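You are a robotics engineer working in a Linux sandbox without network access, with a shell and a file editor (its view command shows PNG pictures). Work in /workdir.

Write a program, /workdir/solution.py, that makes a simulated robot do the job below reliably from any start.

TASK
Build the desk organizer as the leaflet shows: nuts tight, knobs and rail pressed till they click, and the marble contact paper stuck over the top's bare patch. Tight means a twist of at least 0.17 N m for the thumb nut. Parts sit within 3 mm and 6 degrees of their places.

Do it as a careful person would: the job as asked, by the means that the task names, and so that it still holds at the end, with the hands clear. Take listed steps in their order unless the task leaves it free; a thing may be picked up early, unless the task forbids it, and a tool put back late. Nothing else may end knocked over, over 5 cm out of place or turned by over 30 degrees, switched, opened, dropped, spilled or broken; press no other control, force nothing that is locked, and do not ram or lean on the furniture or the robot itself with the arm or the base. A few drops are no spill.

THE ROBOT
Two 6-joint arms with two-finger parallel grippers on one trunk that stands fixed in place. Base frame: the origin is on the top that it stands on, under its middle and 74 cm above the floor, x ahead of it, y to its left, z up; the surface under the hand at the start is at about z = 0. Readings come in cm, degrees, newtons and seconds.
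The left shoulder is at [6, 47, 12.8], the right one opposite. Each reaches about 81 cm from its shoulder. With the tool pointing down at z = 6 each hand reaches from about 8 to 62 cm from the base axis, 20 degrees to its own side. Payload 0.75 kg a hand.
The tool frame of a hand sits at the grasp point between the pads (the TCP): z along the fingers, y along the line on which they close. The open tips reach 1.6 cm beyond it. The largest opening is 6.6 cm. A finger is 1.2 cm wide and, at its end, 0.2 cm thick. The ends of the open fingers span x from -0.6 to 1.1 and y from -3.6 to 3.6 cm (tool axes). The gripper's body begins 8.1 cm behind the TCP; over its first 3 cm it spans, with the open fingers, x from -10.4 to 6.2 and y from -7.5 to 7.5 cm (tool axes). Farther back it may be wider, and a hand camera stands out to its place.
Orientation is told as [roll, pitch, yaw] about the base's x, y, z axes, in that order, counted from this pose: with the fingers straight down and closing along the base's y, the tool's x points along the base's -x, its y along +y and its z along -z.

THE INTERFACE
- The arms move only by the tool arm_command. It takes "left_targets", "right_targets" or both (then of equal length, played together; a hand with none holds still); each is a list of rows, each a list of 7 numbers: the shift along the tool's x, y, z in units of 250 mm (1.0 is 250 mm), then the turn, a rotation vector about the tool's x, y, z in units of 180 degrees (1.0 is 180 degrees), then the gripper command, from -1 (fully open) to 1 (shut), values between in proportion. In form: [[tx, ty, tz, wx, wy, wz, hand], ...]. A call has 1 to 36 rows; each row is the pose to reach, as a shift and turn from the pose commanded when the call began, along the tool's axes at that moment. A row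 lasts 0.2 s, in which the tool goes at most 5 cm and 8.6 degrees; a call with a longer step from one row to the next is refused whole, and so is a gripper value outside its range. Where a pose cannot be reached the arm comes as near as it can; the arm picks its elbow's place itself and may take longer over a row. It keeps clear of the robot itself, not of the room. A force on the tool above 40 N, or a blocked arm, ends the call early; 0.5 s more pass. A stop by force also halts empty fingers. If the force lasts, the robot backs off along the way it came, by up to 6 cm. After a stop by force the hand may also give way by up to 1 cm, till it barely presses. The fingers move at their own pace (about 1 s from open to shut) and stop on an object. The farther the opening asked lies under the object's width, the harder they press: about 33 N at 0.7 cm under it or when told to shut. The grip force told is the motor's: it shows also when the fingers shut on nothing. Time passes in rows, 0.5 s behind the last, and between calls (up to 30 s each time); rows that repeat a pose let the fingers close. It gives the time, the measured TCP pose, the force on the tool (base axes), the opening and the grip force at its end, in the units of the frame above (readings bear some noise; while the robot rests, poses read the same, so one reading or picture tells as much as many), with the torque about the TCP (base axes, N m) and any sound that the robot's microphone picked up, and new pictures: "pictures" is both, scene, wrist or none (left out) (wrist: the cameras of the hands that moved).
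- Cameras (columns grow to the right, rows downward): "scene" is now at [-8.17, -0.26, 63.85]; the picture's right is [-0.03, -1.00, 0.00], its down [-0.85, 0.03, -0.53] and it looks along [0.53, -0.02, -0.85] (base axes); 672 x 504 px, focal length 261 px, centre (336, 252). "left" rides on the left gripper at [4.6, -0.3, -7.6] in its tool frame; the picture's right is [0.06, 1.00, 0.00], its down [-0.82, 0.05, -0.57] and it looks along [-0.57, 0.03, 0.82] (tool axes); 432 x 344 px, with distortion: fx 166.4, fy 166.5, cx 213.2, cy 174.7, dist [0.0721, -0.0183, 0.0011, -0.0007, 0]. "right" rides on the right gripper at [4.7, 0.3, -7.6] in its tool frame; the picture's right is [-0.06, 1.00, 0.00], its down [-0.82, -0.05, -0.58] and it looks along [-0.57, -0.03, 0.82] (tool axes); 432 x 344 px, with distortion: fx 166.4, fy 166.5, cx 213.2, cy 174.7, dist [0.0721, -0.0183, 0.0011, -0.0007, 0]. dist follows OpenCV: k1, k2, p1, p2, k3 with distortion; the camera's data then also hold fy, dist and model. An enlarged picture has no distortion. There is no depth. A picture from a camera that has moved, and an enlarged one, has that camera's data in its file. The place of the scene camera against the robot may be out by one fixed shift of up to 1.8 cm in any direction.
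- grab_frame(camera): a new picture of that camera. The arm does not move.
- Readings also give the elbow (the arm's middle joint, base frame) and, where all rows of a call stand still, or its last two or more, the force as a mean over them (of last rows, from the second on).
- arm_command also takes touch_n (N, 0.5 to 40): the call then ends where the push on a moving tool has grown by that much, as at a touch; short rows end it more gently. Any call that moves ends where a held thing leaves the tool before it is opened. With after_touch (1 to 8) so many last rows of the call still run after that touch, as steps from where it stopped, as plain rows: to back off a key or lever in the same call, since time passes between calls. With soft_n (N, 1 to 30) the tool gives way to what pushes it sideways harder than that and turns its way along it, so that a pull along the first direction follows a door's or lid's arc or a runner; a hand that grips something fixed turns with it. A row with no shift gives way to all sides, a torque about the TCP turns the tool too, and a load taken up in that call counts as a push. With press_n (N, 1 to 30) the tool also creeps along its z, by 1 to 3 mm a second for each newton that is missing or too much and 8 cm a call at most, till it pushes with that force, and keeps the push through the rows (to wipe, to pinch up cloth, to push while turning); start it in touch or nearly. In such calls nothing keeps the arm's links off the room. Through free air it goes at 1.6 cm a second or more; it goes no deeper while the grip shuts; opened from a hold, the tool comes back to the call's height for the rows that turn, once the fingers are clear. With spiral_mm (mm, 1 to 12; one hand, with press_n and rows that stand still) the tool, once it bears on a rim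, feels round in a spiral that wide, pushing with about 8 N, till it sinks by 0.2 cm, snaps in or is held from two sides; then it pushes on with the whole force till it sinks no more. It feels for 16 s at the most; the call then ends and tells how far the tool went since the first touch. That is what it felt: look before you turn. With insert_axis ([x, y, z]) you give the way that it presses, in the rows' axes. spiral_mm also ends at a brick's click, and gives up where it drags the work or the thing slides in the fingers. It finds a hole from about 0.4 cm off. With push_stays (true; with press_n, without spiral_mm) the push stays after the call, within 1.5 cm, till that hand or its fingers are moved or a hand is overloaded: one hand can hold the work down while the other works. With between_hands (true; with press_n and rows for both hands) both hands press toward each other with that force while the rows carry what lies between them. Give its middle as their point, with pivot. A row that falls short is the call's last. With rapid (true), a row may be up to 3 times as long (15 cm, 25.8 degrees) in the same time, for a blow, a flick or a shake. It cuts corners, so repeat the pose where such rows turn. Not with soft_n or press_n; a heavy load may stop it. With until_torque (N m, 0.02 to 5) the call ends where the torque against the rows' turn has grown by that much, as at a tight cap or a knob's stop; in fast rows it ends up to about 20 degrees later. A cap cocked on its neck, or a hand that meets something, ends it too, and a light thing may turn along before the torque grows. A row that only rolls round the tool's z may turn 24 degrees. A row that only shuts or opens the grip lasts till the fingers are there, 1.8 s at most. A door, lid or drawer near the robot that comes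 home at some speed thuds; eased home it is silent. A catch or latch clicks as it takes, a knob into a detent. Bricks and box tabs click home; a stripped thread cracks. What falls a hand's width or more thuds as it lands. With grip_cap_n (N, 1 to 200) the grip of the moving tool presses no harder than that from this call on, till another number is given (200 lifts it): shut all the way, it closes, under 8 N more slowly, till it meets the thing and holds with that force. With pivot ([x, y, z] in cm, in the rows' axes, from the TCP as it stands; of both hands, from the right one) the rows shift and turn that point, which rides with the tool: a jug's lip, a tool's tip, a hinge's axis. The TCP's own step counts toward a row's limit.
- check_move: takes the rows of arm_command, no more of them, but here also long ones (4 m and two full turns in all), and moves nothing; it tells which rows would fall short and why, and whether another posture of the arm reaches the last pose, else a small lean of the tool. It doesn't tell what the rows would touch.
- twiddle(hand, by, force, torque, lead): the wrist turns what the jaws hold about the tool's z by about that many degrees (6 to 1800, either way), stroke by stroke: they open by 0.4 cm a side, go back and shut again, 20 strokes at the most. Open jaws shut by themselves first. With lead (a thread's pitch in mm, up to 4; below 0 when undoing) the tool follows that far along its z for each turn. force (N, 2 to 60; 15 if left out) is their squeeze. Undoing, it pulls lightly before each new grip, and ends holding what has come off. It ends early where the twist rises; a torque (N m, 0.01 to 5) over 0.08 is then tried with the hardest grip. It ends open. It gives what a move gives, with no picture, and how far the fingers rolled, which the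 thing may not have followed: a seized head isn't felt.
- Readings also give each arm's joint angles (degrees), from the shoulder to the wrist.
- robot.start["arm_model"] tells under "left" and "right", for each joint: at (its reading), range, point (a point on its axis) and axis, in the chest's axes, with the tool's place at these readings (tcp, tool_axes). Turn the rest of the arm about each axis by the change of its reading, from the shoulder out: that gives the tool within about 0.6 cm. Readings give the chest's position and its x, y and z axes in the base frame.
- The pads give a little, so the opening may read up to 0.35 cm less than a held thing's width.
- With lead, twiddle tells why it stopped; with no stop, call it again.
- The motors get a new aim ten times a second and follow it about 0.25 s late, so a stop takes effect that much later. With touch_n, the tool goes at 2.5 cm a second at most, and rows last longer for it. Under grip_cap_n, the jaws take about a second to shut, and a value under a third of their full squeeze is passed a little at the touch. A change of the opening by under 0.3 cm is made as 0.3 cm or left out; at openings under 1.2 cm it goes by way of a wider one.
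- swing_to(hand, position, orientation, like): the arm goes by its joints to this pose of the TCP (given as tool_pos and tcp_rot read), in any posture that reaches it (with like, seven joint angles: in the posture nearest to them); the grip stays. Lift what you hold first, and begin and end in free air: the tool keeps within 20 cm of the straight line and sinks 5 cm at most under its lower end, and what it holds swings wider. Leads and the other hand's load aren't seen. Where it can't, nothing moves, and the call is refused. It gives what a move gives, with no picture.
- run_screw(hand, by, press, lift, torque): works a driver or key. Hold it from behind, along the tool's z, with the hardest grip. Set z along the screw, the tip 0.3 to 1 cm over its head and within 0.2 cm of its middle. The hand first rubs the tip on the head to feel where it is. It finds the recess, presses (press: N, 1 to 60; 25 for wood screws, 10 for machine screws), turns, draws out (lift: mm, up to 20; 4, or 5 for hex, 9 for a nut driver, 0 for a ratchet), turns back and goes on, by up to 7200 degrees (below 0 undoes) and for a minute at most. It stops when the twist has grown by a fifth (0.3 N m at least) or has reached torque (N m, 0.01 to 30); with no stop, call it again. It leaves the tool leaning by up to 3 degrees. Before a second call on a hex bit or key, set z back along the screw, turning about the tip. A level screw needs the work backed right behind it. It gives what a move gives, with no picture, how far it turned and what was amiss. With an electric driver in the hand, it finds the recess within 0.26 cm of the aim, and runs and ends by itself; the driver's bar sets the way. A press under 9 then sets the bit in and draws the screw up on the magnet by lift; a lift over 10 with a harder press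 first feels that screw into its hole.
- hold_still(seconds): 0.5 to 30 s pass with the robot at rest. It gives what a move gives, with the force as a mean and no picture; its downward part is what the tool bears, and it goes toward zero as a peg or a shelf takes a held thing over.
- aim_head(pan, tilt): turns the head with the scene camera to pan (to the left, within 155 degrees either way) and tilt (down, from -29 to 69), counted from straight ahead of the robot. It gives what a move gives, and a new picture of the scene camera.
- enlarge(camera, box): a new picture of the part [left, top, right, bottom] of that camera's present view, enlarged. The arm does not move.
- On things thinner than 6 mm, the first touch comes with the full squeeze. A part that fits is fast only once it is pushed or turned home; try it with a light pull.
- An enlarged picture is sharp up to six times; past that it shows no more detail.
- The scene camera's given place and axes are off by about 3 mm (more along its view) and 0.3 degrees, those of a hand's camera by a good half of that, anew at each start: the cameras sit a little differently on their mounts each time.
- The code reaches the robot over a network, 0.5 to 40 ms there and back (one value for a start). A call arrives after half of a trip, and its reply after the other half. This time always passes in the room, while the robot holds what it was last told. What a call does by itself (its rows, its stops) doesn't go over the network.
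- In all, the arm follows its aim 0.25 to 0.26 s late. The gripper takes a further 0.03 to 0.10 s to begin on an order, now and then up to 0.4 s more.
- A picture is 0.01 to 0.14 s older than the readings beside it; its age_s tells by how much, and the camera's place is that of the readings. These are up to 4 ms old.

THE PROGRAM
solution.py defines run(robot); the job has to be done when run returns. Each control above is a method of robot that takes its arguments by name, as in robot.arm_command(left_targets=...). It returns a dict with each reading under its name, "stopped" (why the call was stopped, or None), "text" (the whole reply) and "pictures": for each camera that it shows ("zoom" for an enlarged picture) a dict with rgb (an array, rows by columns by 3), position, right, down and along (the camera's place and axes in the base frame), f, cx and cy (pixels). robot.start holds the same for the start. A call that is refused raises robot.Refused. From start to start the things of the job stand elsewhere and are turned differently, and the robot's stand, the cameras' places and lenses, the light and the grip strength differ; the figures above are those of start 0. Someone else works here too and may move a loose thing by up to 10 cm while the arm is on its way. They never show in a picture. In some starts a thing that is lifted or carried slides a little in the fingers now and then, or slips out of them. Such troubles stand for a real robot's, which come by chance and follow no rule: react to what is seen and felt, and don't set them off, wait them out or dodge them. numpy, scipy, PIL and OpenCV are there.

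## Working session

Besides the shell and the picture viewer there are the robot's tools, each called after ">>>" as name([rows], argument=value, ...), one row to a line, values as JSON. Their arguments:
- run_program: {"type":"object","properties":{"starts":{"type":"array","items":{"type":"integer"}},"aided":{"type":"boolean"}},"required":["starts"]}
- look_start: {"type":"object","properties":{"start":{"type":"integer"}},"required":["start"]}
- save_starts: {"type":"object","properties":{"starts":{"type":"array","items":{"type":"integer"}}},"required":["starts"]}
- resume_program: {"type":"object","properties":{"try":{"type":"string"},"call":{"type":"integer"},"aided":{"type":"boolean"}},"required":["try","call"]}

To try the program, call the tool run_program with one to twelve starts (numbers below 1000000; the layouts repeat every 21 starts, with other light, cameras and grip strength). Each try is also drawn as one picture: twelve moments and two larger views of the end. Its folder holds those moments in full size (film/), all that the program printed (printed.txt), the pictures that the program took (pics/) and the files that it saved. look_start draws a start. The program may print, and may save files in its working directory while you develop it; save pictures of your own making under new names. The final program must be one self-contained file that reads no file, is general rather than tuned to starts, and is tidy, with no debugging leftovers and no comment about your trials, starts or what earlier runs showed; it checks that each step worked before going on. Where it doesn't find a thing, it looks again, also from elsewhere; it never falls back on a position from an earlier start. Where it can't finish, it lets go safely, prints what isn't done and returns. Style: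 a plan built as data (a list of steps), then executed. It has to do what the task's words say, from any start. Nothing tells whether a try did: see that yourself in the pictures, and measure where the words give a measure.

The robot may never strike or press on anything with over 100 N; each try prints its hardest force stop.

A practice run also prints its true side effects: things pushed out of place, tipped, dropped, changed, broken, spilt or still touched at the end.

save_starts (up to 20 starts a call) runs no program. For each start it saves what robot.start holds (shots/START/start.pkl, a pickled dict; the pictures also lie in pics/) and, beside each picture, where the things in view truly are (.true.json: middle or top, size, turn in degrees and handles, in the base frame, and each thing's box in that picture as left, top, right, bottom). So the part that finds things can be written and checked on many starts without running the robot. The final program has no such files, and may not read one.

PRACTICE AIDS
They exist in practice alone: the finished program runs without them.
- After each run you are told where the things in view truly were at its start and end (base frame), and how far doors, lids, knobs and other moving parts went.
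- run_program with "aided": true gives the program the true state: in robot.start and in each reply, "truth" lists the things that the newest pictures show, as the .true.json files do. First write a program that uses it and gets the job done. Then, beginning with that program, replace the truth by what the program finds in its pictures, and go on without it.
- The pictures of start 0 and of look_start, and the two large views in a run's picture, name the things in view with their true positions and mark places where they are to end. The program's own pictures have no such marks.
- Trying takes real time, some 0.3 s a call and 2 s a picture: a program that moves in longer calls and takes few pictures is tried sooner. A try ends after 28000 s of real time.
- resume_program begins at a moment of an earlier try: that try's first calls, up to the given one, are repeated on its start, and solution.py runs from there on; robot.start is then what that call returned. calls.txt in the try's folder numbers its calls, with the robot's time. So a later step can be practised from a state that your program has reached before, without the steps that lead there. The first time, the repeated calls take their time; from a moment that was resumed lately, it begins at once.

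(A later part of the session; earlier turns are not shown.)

```bash
cd /workdir; ls; wc -l src/*; ls dev runs | head -c 2000
```

```text
cache
dev
m.png
m1.png
m2.png
mont.py
notes.sh
pics
runs
shots
solution.py
src
start0
survey.py
      0 src/__pycache__
    198 src/a_geom.py
    276 src/b_vision.py
    189 src/c_parts.py
    268 src/d_arm.py
    383 src/e_shop.py
    161 src/e_survey.py
    217 src/f_plan.py
    211 src/g_skills.py
    468 src/h_steps.py
   2371 total
dev:
__pycache__
boot.py
cal1.pkl
cal1.py
cal2.py
cal2b.py
cal3.pkl
cal3.py
col.py
col2.py
col3.py
crop.py
devrun.py
dims.py
dims2.py
ed.py
fake.py
fall.sh
fing.py
fing2.py
h.py
k.py
map.py
ov.py
pole.py
rep.py
st.py
sv.py
svall.sh
t.py
util.py
v1.py
why.py

runs:
002_start1
003_start0
004_start0
005_start0
005_start12
005_start2
006_start0
006_start12
006_start13
006_start2
007_start0
007_start13
008_start0
008_start13
009_start0
009_start13
010_start0
010_start1
010_start12
010_start13
010_start15
010_start2
010_start8
011_start0
011_start12
011_start13
011_start2
011_start8
012_start0
012_start13
012_start14
012_start3
013_start14
014_start0
014_start13
014_start14
014_start16
014_start19
014_start3
015_start16
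016_start0
017_start0
018_start0
019_start0
020_start0
021_start0
022_start0
023_start0
024_start0
025_start0
026_start0
027_start0
028_start0
029_start0
030_start0
031_start0
032_start0
033_start0
034_start0
035_start0
036_start0
037_start0
038_start0
039_start0
040_start0
041_start0
042_start21
042_start22
042_start23
042_start24
042_start25
042_start26
042_start27
042_start28
042_start29
042_start30
042_start31
042_start32
043_start33
043_start34
043_start35
043_start36
043_start37
043_start38
043_start39
043_start40wc: src/__pycache__: Is a directory
```

```bash
cd /workdir; cat src/h_steps.py | head -c 29000
```

```text
from g_skills import *


# ----------------------------------------------------------------------------
# The steps of the leaflet.
# ----------------------------------------------------------------------------

TIGHT = 0.17
ROLL_FRICTION = 0.13


def survey(desk, _kind, _seat):
    """Finds the things on the desk, and calibrates the cameras and the arms on the base."""
    for arm in desk.arms:
        arm.swing(Arm.REST)
    desk.scene = desk.robot.aim_head(pan=0, tilt=55)["pictures"]["scene"]
    desk.parts = [desk.base]
    view = desk.overview()
    find_base(desk, view)
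    desk.calibrate([])
    view.pose = desk.scene_pose()
    hunt(desk, view, [None], THINGS)
    desk.calibrate(desk.arms)
    if not desk.measure([desk.look(desk.base.corners())], {desk.base: 0.2}, 0.75):
        raise Trouble("the base has moved")


def best_base_pose(desk):
    """Where the base had best stand so that the arms can bring every part to it."""
    model = copy.copy(desk)
    model.base, roof = Part("base", desk.base.pose), Part("top", np.eye(4), TOP_SEAT)
    model.parts = furniture = desk.of_kind(*FURNITURE)
    places, halves = zip(*model.blocks(), *desk.fixtures)
    jobs = [(step, part, all_stops(model, part, take_site(part), desk.arms, 9.0))
            for step in PLAN if step.bring in (fit_wall, fit_top, lay_paper, fit_rail) for part in desk.of_kind(step.kind)[:1]]

    def guess(T):
        room = distances(desk.base.corners(T), places, halves).min()
        return norm([(T[0, 3] - 30) / 5, (T[1, 3] - 1) / 8]) + 2 * ramp(room, 2.5, 0) ** 2 + 30 * (room < 0.7)

    def trial(T):
        model.parts = [*furniture, model.base, roof]
        model.set_base(T)
        knobs = [all_stops(model, Part("knob", np.eye(4)), seat_site("knob", T @ step.seat), desk.arms, 0.0)
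                 for step in PLAN if step.bring is fit_knob]
        costs = [stops[0].cost if stops else 25 for stops in knobs]
        for step, part, takes in jobs:
            model.parts = [*furniture, model.base] + [roof] * (step.kind not in PANELS)
            costs.append(min(direct_leg(model, part, takes, seat_site(step.kind, T @ step.seat))[0], 9 if step.kind == "rail" else 25))
        note('trial', T[:2, 3], yaw_of(T), np.array(costs))
        return sum(costs) + (0 if T is desk.base.pose else 4 + guess(T) / 2 + abs(yaw_of(T) + 90) / 20)

    options = [(trial(desk.base.pose) + 20 * (abs(wrap(yaw_of(desk.base.pose) + 70)) > 45), desk.base.pose)]
    for yaw in (-90, -75, -60, -45) if options[0][0] > 16 else ():
        T = min((flat_pose(x, y, yaw) for x in range(18, 35) for y in range(-12, 9)), key=guess)
        options.append((trial(T), T))
    return min(options, key=lambda option: option[0])[1]


def set_out_base(desk, kind, _seat):
    target = best_base_pose(desk)
    if target is not desk.base.pose:
        set_down(desk, *fetch(desk, kind, seat_site(kind, target)))
    desk.clear_view()
    if not desk.measure([desk.look(desk.base.corners(), border=2)], {desk.base: 1.5}):
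        raise Trouble("the base is not where it was put")


def fit_wall(desk, kind, seat):
    """Dips one corner into the slot, draws it against the slot's side and then its end, and lowers the other corner."""
    job = Fitting(desk, kind, desk.base, seat)
    arm, half = job.arm, SHAPES[kind].boxes[0][1]
    signs = np.array([-1 if apply(job.stop.hold.tool, PAD)[0] > 0.5 else 1, np.sign(job.stop.spin[1, 1]), 1])
    corner = half * signs * [1, 1, -1]

    def tipped(x, y, z, lean, dip):
        return (pose(signs * [x, y, z + SLOT_DEPTH]) @ turn_about(corner, EY, signs[0] * dip)
                @ turn_about(corner, EX, -signs[1] * lean))

    dip, inset = 4, -0.3 if kind == "upright" else -0.2
    arm.move(job.tool(tipped(-0.45, inset, 1.5, WALL_LEAN, dip)), rest=1)
    job.watch(job.part.corners(shift(z=0.8)), job.place[:3, 1])
    for beyond in (0.3, 0.45, 0.2, 0.35):
        slide = beyond + (0.2 if kind == "upright" else 0.6)
        for doubt, height in ((1.3, 0.5), (0.3, 0.2)):
            job.look(doubt)
            job.line_up(tipped(-0.45, inset, height, WALL_LEAN, dip), 0.08, point=corner)
        way = [(-0.45, inset, -0.3, WALL_LEAN, dip)] + [(-0.45, beyond, -0.5, WALL_LEAN, dip)] * 2 + [(-0.45, 0.15, -0.6, 1, dip)]
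        way += [(slide, 0, -0.5, 0, dip), (slide, 0, -0.6, 0, 2), (0.6 * slide, 0, -0.8, 0, 0), (0.1, 0, -0.95, 0, 0)]
        way += [(0.1, 0, -0.7, -0.8 * (kind == "back"), 0)]
        for point in way:
            arm.move(job.tool(tipped(*point)), speed=2)
            note('    way', point, (job.offset(corner) - SLOT_DEPTH * EZ) * signs)
        job.look(0.6)
        note('  down', job.offset(corner) * signs, job.offset(corner * [-1, 1, 1]) * signs)
        if max(job.offset(corner * [k, 1, 1])[2] for k in (-1, 1)) < 0.3:
            return job.let_go()
        TRUTH(desk, kind)
        arm.move(lifted(arm.tool, 1.5), job.tool(tipped(-0.45, inset, 1.0, WALL_LEAN, dip)), rest=1, speed=4)
    raise Trouble(f"the {kind} does not go into its slot")


def dab(desk, top, spots, depth=0.4):
    """Presses the shut fingertips on these spots of the top, one after the other."""
    middle = np.append(np.mean(spots, axis=0), 0.4)
    moves = [pose(top.pose[:3, :3] @ (np.append(spot, 0.4) - middle)) for spot in spots]
    stop = reach_for(desk, top, touches(middle, -EZ, (0, 12, 24)), [lifted(move, 1) for move in moves[::3]])
    desk.measure([desk.look(top.corners(), eye) for eye in (stop.arm, None)], {desk.base: 0.6} | ({top: 0.5} if top.seat[2, 3] > ROOF - 0.2 else {}))
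    stop.arm.move(*(lifted(move @ top.pose @ stop.hold.tool, height) for move in moves
                    for height in (0.6, 0.6, -depth, -depth, 0.6)), stop.arm.exit, speed=9, rest=1)
    return [desk.look(top.corners(), eye) for eye in (stop.arm, None)]


def fit_top(desk, kind, seat):
    """Threads the top onto the studs, front edge down, and lets it slide off the fingers."""
    job = Fitting(desk, kind, desk.base, seat)
    job.arm.move(job.tool(shift(z=3.0) @ turn(EX, 8)), rest=1)
    job.watch(job.part.corners(shift(z=1.1)), EZ)
    job.eyes = [job.helper, None] if job.helper in job.eyes else [None]
    for doubt in (1.3, 0.3):
        job.look(doubt)
        job.line_up(shift(z=2.1) @ turn(EX, 8), 0.05, 0.3)
    job.arm.move(job.tool(shift(z=1.45) @ turn(EX, 8)), job.tool(shift(z=1.15) @ turn(EX, 10)), speed=2)
    job.let_go(shift(z=0.4))


def seat_top(desk, kind, seat):
    top = desk.seated(kind, seat)
    TRUTH(desk, kind)
    views = dab(desk, top, [(0, 2), (-5, 0), (5, 0)], 0.5 + (top.seat - seat)[2, 3])
    desk.put(top, desk.base.pose @ seat)
    desk.measure(views, {desk.base: 0.4, top: 0.4})


def regrip(arm, middle, angle):
    """Takes hold of a nut anew, with the wrist rolled to this angle."""
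    if arm.width < 2.1:
        raise Trouble("the fingers came off the nut")
    arm.grip(NUT_HOLD.opening)
    arm.roll(angle - arm.rolled)
    arm.settle(frame(middle, -EZ, arm.tool[:3, 1]), np.zeros(3), tolerance(EZ, 0.1, 0.15, 1.5), 3)
    if arm.grip(0.0) < 2.1:
        raise Trouble("the fingers missed the nut")


def wind(arm, strokes):
    """Turns the nut between the fingers clockwise, in short bites once it resists. Tells whether it came up tight."""
    middle, free, bites = arm.tool[:3, 3].copy(), [ROLL_FRICTION] * 5, []
    for _ in range(strokes):
        regrip(arm, middle, 90 * (len(bites) % 2) - 160)
        middle[2] = max(middle[2] - 0.07, ROOF + NUT_HOLD.tool[2, 3] - 0.1)
        if bites:
            middle[:2] = arm.tool[:2, 3]
        while arm.rolled < 125:
            torque = arm.roll(39.5)[arm.name + "_torque"][2]
            if torque > np.median(free) + 0.7 * TIGHT:
                bites.append(torque - np.median(free))
                note('  bite', arm.name, arm.rolled, np.median(free), bites[-1], arm.width, arm.tool[:3, 3] - middle, arm.heard)
                break
            free = [*free, torque][:13]
        if np.greater(bites, 1.15 * TIGHT).sum() >= 6:
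            return True
    return False


def start_nut(desk, kind, seat):
    """Sets a nut on its stud and runs it most of the way down; one nut tightened alone would lever the top up."""
    job = Fitting(desk, kind, desk.base, seat)
    job.hover(STUD_TOP - ROOF + 0.2, border=5)
    job.feel_in(STUD_TOP - ROOF, 0.3)
    job.release(shift(z=0.2))
    wind(job.arm, 4)
    job.let_go(shift(z=0.2))


def tighten_nuts(desk, kind, _seat):
    """Each hand takes a nut. While one turns, the other holds the organizer, with its long side turned away."""
    nuts, angles = sorted(desk.of_kind(kind), key=lambda nut: -nut.pose[1, 3]), {}
    for arm, nut, other in zip(desk.arms, nuts, nuts[::-1]):
        desk.put(nut, pose(nut.pose[:3, 3]))
        reach_for(desk, nut, [NUT_HOLD], arms=[arm])
        desk.measure([desk.look(nut.corners(), eye, 5) for eye in (arm, None)], {desk.base: 0.5, nut: 0.5})
        x, y, _ = apply(inv(arm.tool), other.pose[:3, 3])
        arm.hold, angles[arm] = NUT_HOLD, np.clip(wrap(arm.rolled + np.degrees(np.arctan2(y, x))), -155, 155)
        arm.roll(angles[arm] - arm.rolled)
        T = frame(apply(nut.pose, NUT_HOLD.tool[:3, 3]), -EZ, arm.tool[:3, 1])
        arm.exit = lifted(T, 3)
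        arm.move(T, speed=4)
        arm.settle(T, np.zeros(3), tolerance(EZ, 0.06, 0.1, 1.0))
        arm.grip(0.0)
    for arm in desk.arms:
        middle = np.append(arm.tool[:2, 3], ROOF + NUT_HOLD.tool[2, 3])
        if not wind(arm, 25):
            raise Trouble("a nut does not come up tight")
        regrip(arm, middle, angles[arm])
    for arm, nut in zip(desk.arms, nuts):
        nut.seat[2, 3] = ROOF
        let_go(arm)


def lay_paper(desk, kind, seat):
    """Trails the sheet onto the top on its far edge, where the glue does not take, lines it up and lays it flat."""
    job = Fitting(desk, kind, desk.seated("top", TOP_SEAT), inv(TOP_SEAT) @ seat)
    arm = job.arm
    job.part.grasp = inv(lifted(job.stop.tool, -1.2)) @ job.place
    arm.move(*(job.tool(move) for move in TRAIL[::-1]), speed=6, rest=2)
    job.watch(job.part.corners(TRAIL[0]), EZ)
    job.eyes = [job.helper, None] if job.helper in job.eyes else [None]
    job.look(1.2)
    for _ in range(5):
        if max(norm(job.offset(PAPER_EDGE + x * EX)[:2]) for x in (-7, 7)) > 0.07:
            job.line_up(TRAIL[0], 0.035, 0.2, PAPER_EDGE)
            job.look()
    TRUTH(desk, kind)
    arm.move(job.tool(page(7)), job.tool(page(-2)), speed=2, rest=4)
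    TRUTH(desk, kind)
    job.release()
    arm.opening, arm.exit = 1.2, None
    arm.move(lifted(arm.tool, 0.2), rest=3)
    arm.back_off(3.5)


def smooth_paper(desk, _kind, _seat):
    """Dabs the sheet down all over, from the middle outwards."""
    spots = [(side * x, PATCH_Y + y) for side in (-1, 1) for x in np.linspace(0.8, 7, 5) for y in (-1.8, 1.8)]
    dab(desk, desk.seated("top", TOP_SEAT), spots)


def fit_rail(desk, kind, seat):
    """Sets the pegs into their holes. The bar slips in the fingers before they click, so the tips press on its collars."""
    job = Fitting(desk, kind, desk.seated("top", TOP_SEAT), inv(TOP_SEAT) @ seat)
    job.hover(PEG + 0.2, angle=0.25)
    job.feel_in(PEG, 0.22, wiggle=0.6)
    job.part.clicked = press(job.arm, PAD, -EZ, (8, 14))
    job.let_go(shift(z=0.1))


def click_rail(desk, kind, seat):
    rail = desk.seated(kind, seat)
    for x in (-7, 7, -7):
        if not rail.clicked:
            stop = reach_for(desk, rail, fan([x, 0, 1.95], -EZ, EY, 0.6, 1.6, (-12, 0, 12)))
            arm, arm.hold, arm.heard = stop.arm, stop.hold, ""
            desk.measure([desk.look(rail.corners(), eye, 3) for eye in (arm, None)], {desk.base: 0.5})
            T = rail.pose @ stop.hold.tool
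            arm.move(T, speed=5)
            arm.settle(T, TIP, tolerance(EZ, 0.06, 0.1, 1.5))
            arm.grip(0.0)
            rail.clicked = press(arm, TIP, -EZ, (20, 27, 33, 38, 43))
            let_go(arm)
    if not rail.clicked:
        raise Trouble("the rail did not click")


def fit_drawer(desk, kind, seat):
    """Steers one back corner into the bay, then the other, and slides the drawer in as far as the fingers allow."""
    job = Fitting(desk, kind, desk.base, seat)
    arm, corner = job.arm, np.array([3.5, 0, -4.85])
    arm.move(job.tool(shift(0, 0.5, 11.2)), rest=1)
    job.watch(job.part.corners(shift(z=8)), EZ)
    job.look(0.8)

    def steered(x, z, yaw):
        return shift(x, 0.3, z) @ turn_about(corner, EY, yaw)

    job.line_up(steered(-0.2, 10.1, 5), 0.06, point=corner)
    job.look()
    way = [(-0.2, 9.3, 5)] * 2 + [(0.15, 9.3, 5)] * 2 + [(0.15, 8.3, 4), (0.05, 7.3, 0)]
    end = (inv(job.place) @ job.stop.place)[2, 3]
    arm.move(*(job.tool(steered(*point)) for point in way), speed=2.5)
    job.look(0.4)
    if job.offset()[2] > 8.2:
        raise Trouble("the drawer caught on its bay")
    arm.move(job.tool(shift(0, 0.15, end)), speed=4)
    job.let_go(shift(z=job.offset()[2]))


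def shut_drawer(desk, kind, seat):
    """Pushes with the fingertips: upright while the drawer is far out, then slanting to get under the top's edge."""
    drawer, outward = desk.seated(kind, seat), -desk.base.pose[:3, 1]
    for height, leans, short in ((0.2, (60, 70), 2.2), (-1.3, (40, 50, 60), -0.3)):
        out = (inv(seat) @ drawer.seat)[2, 3]
        if short > 0 and out < short + 1:
            continue
        way = [pose((max(short, 0) - out) * outward), pose(outward)]
        stop = reach_for(desk, drawer, touches([0, height, 4.85], -EZ, leans), way, lead=pose(outward))
        desk.measure([desk.look(desk.base.corners(), eye) for eye in (stop.arm, None)], {desk.base: 0.5})
        T = desk.base.pose @ seat @ shift(z=short) @ stop.hold.tool
        stop.arm.move(pose(outward) @ drawer.pose @ stop.hold.tool, T, T, pose(outward) @ T, speed=4)
        stop.arm.back_off(3)
        desk.put(drawer, desk.base.pose @ seat @ shift(z=max(short + 0.3, 0)))


def fit_knob(desk, kind, seat):
    """Presses a knob into a drawer while the other hand holds the organizer down."""
    drawer, top = desk.seated("drawer", seat), desk.of_kind("top")[0]
    job = Fitting(desk, kind, drawer, shift(z=4.85 - PEG))
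    job.hover(PEG + 0.25, angle=1.0)
    stop = reach_for(desk, top, touches([seat[0, 3] - MIDDLE, 0.5, 0.4], -EZ, (0, 15, 30)), arms=[job.helper])
    job.helper.move(lifted(stop.tool, -0.1), speed=3)
    job.helper.push(TIP, -22 * EZ)
    job.eyes = [job.arm, None, job.helper]
    job.look()
    job.line_up(shift(z=PEG + 0.2), 0.035, 1.0)
    job.feel_in(PEG, 0.2)
    job.part.clicked = press(job.arm, job.part.grasp[:3, 3], -job.place[:3, 2], (5, 8, 11, 14, 17))
    job.look()
    if not job.part.clicked:
        raise Trouble("the knob did not click")
    job.let_go()
    job.helper.move(job.helper.exit)


def fit_cup(desk, kind, seat):
    job = Fitting(desk, kind, desk.base, seat)
    job.hover(DECK - seat[2, 3] + 0.2)
    job.feel_in(DECK - seat[2, 3], 0.25)
    job.let_go()
    job.look()
    check_seat(desk, job.part, job.place)


# ----------------------------------------------------------------------------
# The plan, and its execution.
# ----------------------------------------------------------------------------

@dataclass
class Step:
    """bring takes a part of this kind to its seat on the base, finish does the rest; then it may be so many cm proud."""
    name: str
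    kind: str = None
    seat: np.ndarray = None
    bring: object = None
    finish: object = None
    proud: float = 0.3


SIDES = (("left", -1), ("right", 1))
BAYS = [(side, shift(MIDDLE + 4 * k, -0.2, DECK + 2.35) @ turn(EX, 90)) for side, k in SIDES]
PLAN = [
    Step("look over the desk", finish=survey),
    Step("set out the base", "base", finish=set_out_base),
    *(Step(f"fit the {side} upright", "upright", flat_pose(MIDDLE + 8 * k, -0.4, -90 if k < 0 else 90, 3.8), fit_wall)
      for side, k in (("left", -1), ("middle", 0), ("right", 1))),
    Step("fit the back panel", "back", shift(MIDDLE, 4.9, 3.8), fit_wall),
    Step("lay the top on", "top", TOP_SEAT, fit_top, seat_top),
    *(Step(f"start the {side} nut", "nut", shift(MIDDLE + k * STUD_X, 0, ROOF), start_nut, proud=1.2) for side, k in SIDES),
    Step("tighten the nuts", "nut", finish=tighten_nuts),
    Step("stick the paper over the patch", "paper", shift(MIDDLE, PATCH_Y, ROOF), lay_paper, smooth_paper),
    Step("press the rail in", "rail", shift(MIDDLE, RAIL_Y, ROOF - PEG), fit_rail, click_rail),
    *(Step(f"slide the {side} drawer in", "drawer", bay, fit_drawer, shut_drawer) for side, bay in BAYS),
    *(Step(f"press the {side} knob in", "knob", bay @ shift(z=4.85 - PEG), fit_knob) for side, bay in BAYS),
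    Step("set the tall cup in", "tall cup", shift(12.5, 2.9, 1.0), fit_cup),
    Step("set the short cup in", "short cup", shift(12.5, -2.9, 1.0), fit_cup),
]


def misfit(part, seat):
    """How far a part is beside its seat and proud of it, and how much it is tilted."""
    off = inv(seat) @ part.seat
    return norm(off[:2, 3]), off[2, 3], angle_between(off[:3, 2], EZ)


def inspect(desk, step, proud):
    """Raises Trouble unless the step's part is seen in its seat. One that has missed it counts as loose again."""
    desk.clear_view()
    part = desk.seated(step.kind, step.seat)
    believed, limits = part.seat, (0.3, proud, 3 + 10 * proud)
    views = [desk.look(part.corners(), border=6)]
    fine = desk.measure(views, {desk.base: 0.6, part: 0.5}) and np.less(misfit(part, step.seat), limits).all()
    note('  sits', part.kind, np.array(misfit(part, step.seat)), part.support)
    desk.put(part, desk.base.pose @ believed)
    if fine:
        return
    for arm in desk.nearest_arms(part.corners()):
        if desk.watch(arm, part.corners(), desk.base.pose[:3, 0 if part.kind == "upright" else 1]):
            views.append(desk.look(part.corners(), arm, 6))
            desk.retire(arm)
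            break
    for seat, doubt in [(believed, 0.5)] + [(believed @ shift(z=out), 1.5) for out in (0, 2.5, 5)]:
        desk.put(part, desk.base.pose @ seat)
        if desk.measure(views, {desk.base: 0.6, part: doubt}):
            beside, above, tilt = misfit(part, step.seat)
            note('  sits2', part.kind, np.array(misfit(part, step.seat)), part.support)
            if np.less((beside, above, tilt), limits).all():
                return
            if part.kind != "paper" and not part.clicked and (beside > 0.6 or above > proud + 0.1 and not step.finish):
                part.seat = None
            raise Trouble(f"the {part.kind} sits {10 * np.hypot(beside, above):.0f} mm and {tilt:.0f} degrees off its place")
    desk.parts.remove(part)
    find(desk, part.kind)
    if missing(desk, part.kind):
        desk.parts.append(part)
        desk.put(part, desk.base.pose @ believed)
    raise Trouble(f"the {part.kind} is not to be seen in its place")


def perform(desk, step):
    if step.kind:
        check_desk(desk)
    if step.bring and not desk.seated(step.kind, step.seat):
        step.bring(desk, step.kind, step.seat)
    if step.bring and step.finish and step.kind != "paper":
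        inspect(desk, step, 8.0)
    if step.finish:
        step.finish(desk, step.kind, step.seat)
    if step.bring:
        inspect(desk, step, step.proud)


def withdraw(desk):
    """Takes both hands out of the work, with whatever they still hold."""
    for arm in desk.arms:
        with contextlib.suppress(Trouble, desk.robot.Refused):
            if arm.held and arm.grip(0.0) < arm.hold.width / 2 - 0.1:
                if arm.held is not desk.base:
                    desk.parts.remove(arm.held)
                arm.held = None
            if not arm.held and arm.opening == 0 and arm.width > 0.2:
                arm.grip(min(arm.width + 1.2, OPEN))
            if arm.exit is not None:
                arm.move(arm.exit, speed=4)
    with contextlib.suppress(Trouble, desk.robot.Refused):
        desk.clear_view()


def attempt(desk, step):
    """Tries a step a few times. Gives what was wrong in the end, or None once it is done."""
    flaws = []
    while len(flaws) < (2 if step.bring and not step.finish and desk.seated(step.kind, step.seat) else 5):
        try:
            perform(desk, step)
            return None
        except (Trouble, ValueError, desk.robot.Refused) as flaw:
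            FAILED(desk, step, flaw)
            flaws.append(flaw)
        finally:
            withdraw(desk)
    return flaws[-1]


def empty_hands(desk):
    """Puts down whatever the hands still hold."""
    for arm in desk.arms:
        if arm.held:
            with contextlib.suppress(Trouble, desk.robot.Refused):
                park(desk, arm.held, [])
            withdraw(desk)


def run(robot):
    desk = Desk(robot)
    for k, step in enumerate(PLAN):
        flaw = attempt(desk, step)
        if flaw:
            print(f"Not done: {step.name} ({flaw}).")
        if flaw and not (step.bring and desk.seated(step.kind, step.seat)):
            empty_hands(desk)
            for later in PLAN[k + 1:]:
                print(f"Not done: {later.name}.")
            return


def SNAP(*_):
    pass


TRUTH = FAILED = SNAP
```

```bash
cd /workdir; cat src/a_geom.py src/b_vision.py | head -c 29000
```

```text
import contextlib
import copy
import functools
import itertools
from dataclasses import dataclass, field

import cv2
import numpy as np
from scipy.spatial.transform import Rotation

cv2.setNumThreads(1)

# ----------------------------------------------------------------------------
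# Geometry. Lengths are in cm, angles in degrees, poses are 4 x 4 matrices.
# ----------------------------------------------------------------------------

EX, EY, EZ = np.eye(3)
TOOL_DOWN = np.diag([-1.0, 1.0, -1.0, 1.0])
norm = np.linalg.norm


def unit(v):
    v = np.asarray(v, float)
    return v / np.maximum(norm(v, axis=-1, keepdims=True), 1e-12)


def cross(a, b):
    return np.array([a[1] * b[2] - a[2] * b[1], a[2] * b[0] - a[0] * b[2], a[0] * b[1] - a[1] * b[0]])


def ramp(value, low, high):
    return np.clip((value - low) / (high - low), 0, 1)


def wrap(angle, period=360.0):
    return (angle + period / 2) % period - period / 2


def rotation(rotvec):
    return cv2.Rodrigues(np.radians(np.asarray(rotvec, float)))[0]


def rotvec_of(matrix):
    skew = np.array([matrix[2, 1] - matrix[1, 2], matrix[0, 2] - matrix[2, 0], matrix[1, 0] - matrix[0, 1]]) / 2
    cosine = (matrix[0, 0] + matrix[1, 1] + matrix[2, 2] - 1) / 2
    if cosine < -0.9:
        return Rotation.from_matrix(matrix[:3, :3]).as_rotvec(degrees=True)
    sine = max(norm(skew), 1e-12)
    return skew * np.degrees(np.arctan2(sine, cosine)) / sine


def pose(position=(0, 0, 0), axes=None):
    out = np.eye(4)
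    out[:3, 3] = position
    if axes is not None:
        out[:3, :3] = axes[:3, :3]
    return out


def shift(x=0.0, y=0.0, z=0.0):
    return pose((x, y, z))


def turn(axis, angle):
    return pose(axes=rotation(np.asarray(axis, float) * angle))


def turn_about(point, axis, angle):
    return pose(point) @ turn(axis, angle) @ pose(-np.asarray(point, float))


def spins(count):
    return [turn(EZ, 360 * k / count) for k in range(count)]


def flat_pose(x, y, yaw, z=0.0):
    return shift(x, y, z) @ turn(EZ, yaw)


def frame(position, z_axis, y_axis):
    """The pose with this z axis and its y axis as near as can be to y_axis."""
    z = unit(z_axis)
    x = unit(cross(y_axis, z))
    return pose(position, np.column_stack([x, cross(z, x), z]))


def inv(T):
    return pose(-T[:3, :3].T @ T[:3, 3], T[:3, :3].T)


def apply(T, points):
    return np.asarray(points, float) @ T[:3, :3].T + T[:3, 3]


def yaw_of(T):
    return float(np.degrees(np.arctan2(T[1, 0], T[0, 0])))


def angle_between(a, b):
    return float(np.degrees(np.arccos(np.clip(unit(a) @ unit(b), -1, 1))))


def twist(six):
    """The pose of a shift and a rotation vector."""
    return pose(six[:3], rotation(six[3:]))


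def twist_of(T):
    return np.concatenate([T[:3, 3], rotvec_of(T)])


def gap(A, B):
    """Distance and angle between two poses."""
    six = twist_of(inv(A) @ B)
    return float(norm(six[:3])), float(norm(six[3:]))


def blend(A, B, share):
    return A @ twist(share * twist_of(inv(A) @ B))


def lifted(T, height):
    return shift(z=height) @ T


def grid_points(low, high, spacing):
    """Points on the surface of a box."""
    lines = [np.linspace(a, b, int(np.ceil((b - a) / spacing)) + 1) for a, b in zip(low, high)]
    points = np.array(list(itertools.product(*lines)))
    return points[((points == low) | (points == high)).any(axis=1)]


class Kinematics:
    """Forward and inverse kinematics of one arm, sized from the robot's own arm model."""

    JOINTS = [0, 1, 3, 4, 5, 6]

    def __init__(self, model, chest):
        points = np.array(model["point"], float)[self.JOINTS] + chest
        at = np.array(model["at"], float)[self.JOINTS]
        upper = points[2] - points[1]
        self.limits = np.array(model["range"], float)[self.JOINTS]
        self.sense = float(np.sign(model["axis"][0][2]))
        self.shoulder = points[1]
        self.upper = norm(upper)
        self.crank = np.degrees(np.arctan2(upper @ turn(EZ, self.sense * at[0])[:3, 0], upper[2])) - at[1]
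        self.fore = norm(points[4] - points[2])
        self.hand = norm(np.array(model["tcp"]) + chest - points[4])

    def chain(self, q):
        """The tool's pose, and a point on each joint's axis and its direction."""
        waist = rotation(EZ * self.sense * q[0])
        fore = waist @ rotation(EY * (q[1] + q[2]))
        wrist = fore @ rotation(EZ * self.sense * q[3]) @ rotation(EY * q[4])
        elbow = self.shoulder + self.upper * (waist @ rotation(EY * (q[1] + self.crank)))[:, 2]
        centre = elbow + self.fore * fore[:, 2]
        tool = pose(centre + self.hand * wrist[:, 2], wrist @ rotation(EZ * self.sense * q[5]))
        points = [self.shoulder, self.shoulder, elbow, centre, centre, centre]
        axes = [self.sense * EZ, waist[:, 1], waist[:, 1],
                self.sense * fore[:, 2], wrist[:, 1], self.sense * wrist[:, 2]]
        return tool, np.array(points), np.array(axes)

    def forward(self, q):
        return self.chain(q)[0]

    def jacobian(self, q):
        """Shift and turn of the tool, in base axes, for a degree at each joint."""
        tool, points, axes = self.chain(q)
        return np.vstack([np.radians(np.cross(axes, tool[:3, 3] - points)).T, axes.T])

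    def postures(self, T, margin=0.0):
        """All sets of joint angles that reach a pose, at least margin inside their ranges."""
        reach = T[:3, 3] - self.hand * T[:3, 2] - self.shoulder
        bend = (reach @ reach - self.upper ** 2 - self.fore ** 2) / (2 * self.upper * self.fore)
        if abs(bend) >= 1:
            return []
        bend = np.arccos(bend)
        heading = np.degrees(np.arctan2(reach[1], reach[0]))
        lean = np.degrees(np.arctan2(np.hypot(reach[0], reach[1]), reach[2])
                          - np.arctan2(self.fore * np.sin(bend), self.upper + self.fore * np.cos(bend)))
        bend = np.degrees(bend)
        W = (rotation(EZ * heading) @ rotation(EY * (lean + bend))).T @ T[:3, :3]
        roll, pitch, spin = np.degrees([np.arctan2(W[1, 2], W[0, 2]), np.arccos(np.clip(W[2, 2], -1, 1)),
                                        np.arctan2(W[2, 1], -W[2, 0])])
        found = []
        for flip in (0.0, 180.0):
            q = np.array([self.sense * heading, lean - self.crank, bend + self.crank,
                          self.sense * wrap(roll + flip), -pitch if flip else pitch, self.sense * wrap(spin + flip)])
            if self.slack(q) >= margin:
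                found.append(q)
        return found

    def nearest(self, T, q, margin=-30.0):
        """The joint angles for a pose that lie nearest to q, or None."""
        return min(self.postures(T, margin), key=lambda p: norm(p - q), default=None)

    def slack(self, q):
        return float(np.minimum(q - self.limits[:, 0], self.limits[:, 1] - q).min())
from a_geom import *


# ----------------------------------------------------------------------------
# Seeing: pictures with their cameras, shapes made of edges, and the fit of one to the other.
# ----------------------------------------------------------------------------

def camera_pose(picture):
    axes = np.column_stack([picture["right"], picture["down"], picture["along"]])
    return pose(picture["position"], Rotation.from_matrix(axes).as_matrix())


class View:
    """A picture without distortion, and the pose of its camera as well as it is known."""

    def __init__(self, picture, camera):
        self.pose = camera
        self.f = float(picture["f"])
        self.centre = np.array([picture["cx"], picture["cy"]]) - 0.5
        self.rgb = picture["rgb"]
        if "dist" in picture:
            lens = np.array([[self.f, 0, self.centre[0]], [0, self.f, self.centre[1]], [0, 0, 1]])
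            self.rgb = cv2.undistort(self.rgb, lens, np.asarray(picture["dist"], float))
        self.size = np.array(self.rgb.shape[1::-1])
        self.white = np.ones(3, np.float32)
        self.masked = None
        self._log = None

    @property
    def log(self):
        """Logarithm of the white-balanced picture."""
        if self._log is None:
            self._log = np.log(cv2.GaussianBlur(self.rgb.astype(np.float32), (0, 0), 0.7) / self.white + 8)
        return self._log

    def pixels(self, seen):
        """Pixels of points that are given in the camera's frame."""
        return self.centre + self.f * seen[..., :2] / np.maximum(seen[..., 2:], 0.2)

    def project(self, points):
        return self.pixels(apply(inv(self.pose), points))

    def rays(self, pixels):
        flat = (np.asarray(pixels, float) - self.centre) / self.f
        return np.concatenate([flat, np.ones_like(flat[..., :1])], axis=-1) @ self.pose[:3, :3].T

    def on_level(self, pixels, height):
        rays = self.rays(pixels)
        return self.pose[:3, 3] + rays * (height - self.pose[2, 3]) / np.minimum(rays[..., 2:], -1e-3)

    def holds(self, pixels, border=0):
        return np.all((pixels >= border) & (pixels <= self.size - 1 - border), axis=-1)


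def sample(image, pixels):
    pixels = np.asarray(pixels, np.float32)
    grid = pixels.reshape(len(pixels), -1, 2)
    values = cv2.remap(image, grid, None, cv2.INTER_LINEAR, borderMode=cv2.BORDER_REPLICATE)
    return values.reshape(pixels.shape[:-1] + image.shape[2:])


def shows(colour, log):
    """How well pixels fit a colour; glare fits any."""
    return np.maximum(colour(log), 0.8 * ramp(log[..., 1], 5.37, 5.48))


def behind_boxes(points, eye, boxes):
    """Which points are hidden from the eye by any of the boxes (pose, half sizes)."""
    hidden = np.zeros(len(points), bool)
    for place, half in boxes:
        back = inv(place)
        start = apply(back, eye)
        way = apply(back, points) - start
        way[np.abs(way) < 1e-9] = 1e-9
        a, b = -(start + half) / way, (half - start) / way
        enter, leave = np.minimum(a, b).max(axis=1), np.maximum(a, b).min(axis=1)
        hidden |= (enter < leave) & (leave > 0) & (enter < 1)
    return hidden


class Shape:
    """The edges by which a part is recognised, and the boxes by which it hides others."""

    def __init__(self, spacing=0.4):
        self.spacing = spacing
        self.rows = np.zeros((0, 4, 3))
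        self.rods = []
        self.boxes = []

    def add(self, points, tangents, face_a, face_b):
        self.rows = np.concatenate([self.rows, np.stack(np.broadcast_arrays(points, tangents, face_a, face_b), 1)])
        return self

    def steps(self, length):
        count = max(2, int(round(length / self.spacing)))
        return ((np.arange(count) + 0.5) / count)[:, None]

    def line(self, a, b, face_a, face_b):
        a, b = np.array(a, float), np.array(b, float)
        return self.add(a + self.steps(norm(b - a)) * (b - a), unit(b - a), face_a, face_b)

    def rectangle(self, place, width, height):
        """An outline that lies in a face, which looks along the z axis of place."""
        corners = apply(place, np.array([[-1, -1, 0], [1, -1, 0], [1, 1, 0], [-1, 1, 0]]) * [width / 2, height / 2, 0])
        for k in range(4):
            self.line(corners[k - 1], corners[k], place[:3, 2], place[:3, 2])
        return self

    def circle(self, place, radius, rim=False):
        """A circle in a face; a rim is also seen from the side."""
        angles = 2 * np.pi * self.steps(max(2 * np.pi * radius, 16 * self.spacing))
        out = np.cos(angles) * place[:3, 0] + np.sin(angles) * place[:3, 1]
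        return self.add(place[:3, 3] + radius * out, np.cross(place[:3, 2], out), place[:3, 2],
                        out if rim else place[:3, 2])

    def rod(self, a, b, radius, end_radius=None):
        self.rods.append((np.array(a, float), np.array(b, float), radius, end_radius or radius))
        return self

    def solid(self, centre, size):
        self.boxes.append((pose(centre), np.array(size, float) / 2))
        return self

    def box(self, centre, size):
        half = np.diag(size) / 2
        for k, s, t in itertools.product(range(3), (-1, 1), (-1, 1)):
            middle = centre + s * half[k - 1] + t * half[k - 2]
            self.line(middle - half[k], middle + half[k], s * unit(half[k - 1]), t * unit(half[k - 2]))
        return self.solid(centre, size)

    def join(self, other, place):
        """Adds the edges of another shape."""
        points, *directions = other.rows.transpose(1, 0, 2) @ place[:3, :3].T
        return self.add(points + place[:3, 3], *directions)

    def blocks(self, place, margin=0.1):
        return [(place @ box, half + margin) for box, half in self.boxes]

    def outline(self, eye):
        """Points and tangents of the edges in sight, and the way out where an edge bounds the part."""
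        points, tangents, face_a, face_b = self.rows.transpose(1, 0, 2)
        sight = unit(eye - points)
        a, b = (sight * face_a).sum(1), (sight * face_b).sum(1)
        keep = (np.maximum(a, b) > 0.02) & ((np.minimum(a, b) <= 0) | (np.minimum(a, b) > 0.08))
        outward = (face_a + face_b) * (np.minimum(a, b) <= 0)[:, None]
        parts = [(points[keep], tangents[keep], outward[keep])]
        for start, end, radius, end_radius in self.rods:
            axis, share = unit(end - start), self.steps(norm(end - start))
            across = eye - start - axis * (axis @ (eye - start))
            level = radius + (end_radius - radius) * (axis @ (eye - start)) / norm(end - start)
            near = level / max(norm(across), 1e-6)
            for side in (-1, 1) if abs(near) < 0.9 else ():
                out = near * unit(across) + side * np.sqrt(1 - near ** 2) * np.cross(axis, unit(across))
                first, last = start + radius * out, end + end_radius * out
                parts.append(np.broadcast_arrays(first + share * (last - first), unit(last - first), out))
        points, tangents, outward = (np.concatenate(column) for column in zip(*parts))
        keep = ~behind_boxes(points, eye, self.blocks(np.eye(4), -0.02))
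        return points[keep], tangents[keep], outward[keep]


@dataclass
class Sighting:
    """One shape in one view. place and camera give their poses from the numbers being fitted."""
    view: View
    shape: Shape
    place: object
    camera: object = None
    blocks: list = field(default_factory=list)
    colour: object = None
    own: list = None
    count: int = 0
    support: float = 0.0

    def relative(self, x):
        return inv(self.camera(x) if self.camera else self.view.pose) @ self.place(x)

    def search(self, x, reach):
        """Looks for edges across the outline, up to reach cm to either side of it."""
        view, T = self.view, self.relative(x)
        eye = inv(T)[:3, 3]
        points, tangents, outward = self.shape.outline(eye)
        seen = apply(T, points)
        pixels = view.pixels(seen)
        along = view.pixels(apply(T, points + 0.01 * tangents)) - pixels
        keep = view.holds(pixels, 4) & (seen[:, 2] > 1) & (norm(along, axis=1) > 0.002 * view.f / seen[:, 2])
        keep &= ~behind_boxes(apply(self.place(x), points + 0.3 * unit(eye - points)), apply(self.place(x), eye), self.blocks)
        if view.masked is not None and keep.any():
            keep &= sample(view.masked, pixels) == 0
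        self.points, self.origins, self.count = points[keep], pixels[keep], int(keep.sum())
        if not self.count:
            return
        self.scale = view.f / np.median(seen[keep, 2])
        self.reach = reach = int(np.clip(reach * self.scale + 0.5, 3, 60))
        along = unit(along[keep])
        self.normals = along[:, ::-1] * [1, -1]
        side = np.sign(((view.pixels(apply(T, self.points + 0.01 * outward[keep])) - self.origins)
                        * self.normals).sum(1).round(7))
        self.normals[side < 0] *= -1
        offsets = np.arange(-reach - 3, reach + 3.1, 0.5 if reach < 8 else 1.0)
        lines = self.origins[:, None] + offsets[:, None] * self.normals[:, None]
        profile = np.mean([sample(view.log, lines + k * along[:, None]) for k in (-1.5, 0, 1.5)], axis=0)
        slope = np.gradient(profile, offsets, axis=1)
        grey = slope.mean(axis=2, keepdims=True)
        steep = np.sqrt(grey[..., 0] ** 2 + 3 * ((slope - grey) ** 2).sum(axis=2))
        before, after = np.roll(steep, 1, axis=1), np.roll(steep, -1, axis=1)
        strength = np.tanh(steep / 0.06) * (steep > 0.012) * (steep >= before) * (steep > after)
        strength *= (np.abs(offsets) <= reach) * (0.4 + 0.6 * steep / (steep.max(axis=1, keepdims=True) + 1e-9))
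        if self.colour:
            match, step = shows(self.colour, profile), int(2.5 / (offsets[1] - offsets[0]))
            inner, outer = np.roll(match, step, axis=1), np.roll(match, -step, axis=1)
            strength *= np.where(side[:, None] == 0, np.maximum(inner, outer), inner * (1 - 0.5 * outer))
        best = np.argsort(-strength, axis=1)[:, :6]
        peak = offsets + (offsets[1] - offsets[0]) * (before - after) / np.minimum(2 * (before + after - 2 * steep), -1e-9)
        self.offsets = np.clip(np.take_along_axis(peak, best, 1), -reach - 1, reach + 1)
        self.strength = np.take_along_axis(strength, best, 1)

    def linearised(self, x):
        """How far the outline has moved across itself since the search, and how each number moves it."""
        def across(numbers):
            return ((self.view.pixels(apply(self.relative(numbers), self.points)) - self.origins) * self.normals).sum(1)

        now, jacobian = across(x), np.zeros((self.count, len(x)))
        for k in self.own or range(len(x)):
            jacobian[:, k] = (across(x + 1e-3 * (np.arange(len(x)) == k)) - now) / 1e-3
        return now, jacobian

    def equations(self, x, share):
        """Normal equations that draw the outline to the edges found within this share of the reach."""
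        if not self.count:
            self.support = 0.0
            return 0.0, 0.0
        now, jacobian = self.linearised(x)
        blur = max(share * self.reach, 0.8)
        misses = self.offsets - now[:, None]
        odds = self.strength * np.exp(-0.5 * (misses / blur) ** 2)
        self.miss = (odds ** 2 * misses).sum(1) / ((odds ** 2).sum(1) + 1e-30)
        self.trust = odds.max(1) / (odds.max(1) + 0.08)
        self.support = float(np.mean(self.trust > 0.4))
        weighted = jacobian * (self.trust / (4 * blur ** 2))[:, None]
        return weighted.T @ jacobian, weighted.T @ self.miss


def support(sightings):
    """The share of the outlines that lies on edges."""
    return sum(s.support * s.count for s in sightings) / (sum(s.count for s in sightings) + 3)


def fit(sightings, spread, reaches, start=None):
    """The numbers, expected within spread of zero, at which the shapes lie on their edges; and how well they are known."""
    prior = np.diag(1 / np.square(np.asarray(spread, float)))
    x = np.zeros(len(prior)) if start is None else np.array(start, float)
    for reach in reaches:
        for sighting in sightings:
            sighting.search(x, reach)
        for share in (0.55, 0.37, 0.25):
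            equations = [sighting.equations(x, share) for sighting in sightings]
            information = sum(e[0] for e in equations) + 0 * prior
            x = x + np.linalg.solve(information + prior, sum(e[1] for e in equations) - prior @ x)
    return x, information


def scan(sightings, x, spans, reach):
    """Tries all values of some numbers (index: span) that move the outline by up to reach cm, and keeps the best."""
    grid = np.array(list(itertools.product(np.linspace(-1, 1, 15), repeat=len(spans))), np.float32)
    steps, score = grid * np.float32(list(spans.values())), 0 * grid[:, 0]
    for sighting in sightings:
        sighting.search(x, 1.3 * reach)
        if sighting.count:
            skip = 1 + sighting.count // 70
            moved = steps @ np.float32(sighting.linearised(x)[1][::skip, list(spans)]).T
            misses = np.float32(sighting.offsets[::skip].T[:, None]) - moved
            width = np.float32(max(1.5, 0.15 * reach * sighting.scale))
            score += skip * (np.float32(sighting.strength[::skip].T[:, None]) / (1 + (misses / width) ** 2)).max(0).sum(1)
    x = x.copy()
    x[list(spans)] += steps[np.argmax((score + 1) * (1 - 0.03 * (grid ** 2).sum(1)))]
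    return x
```

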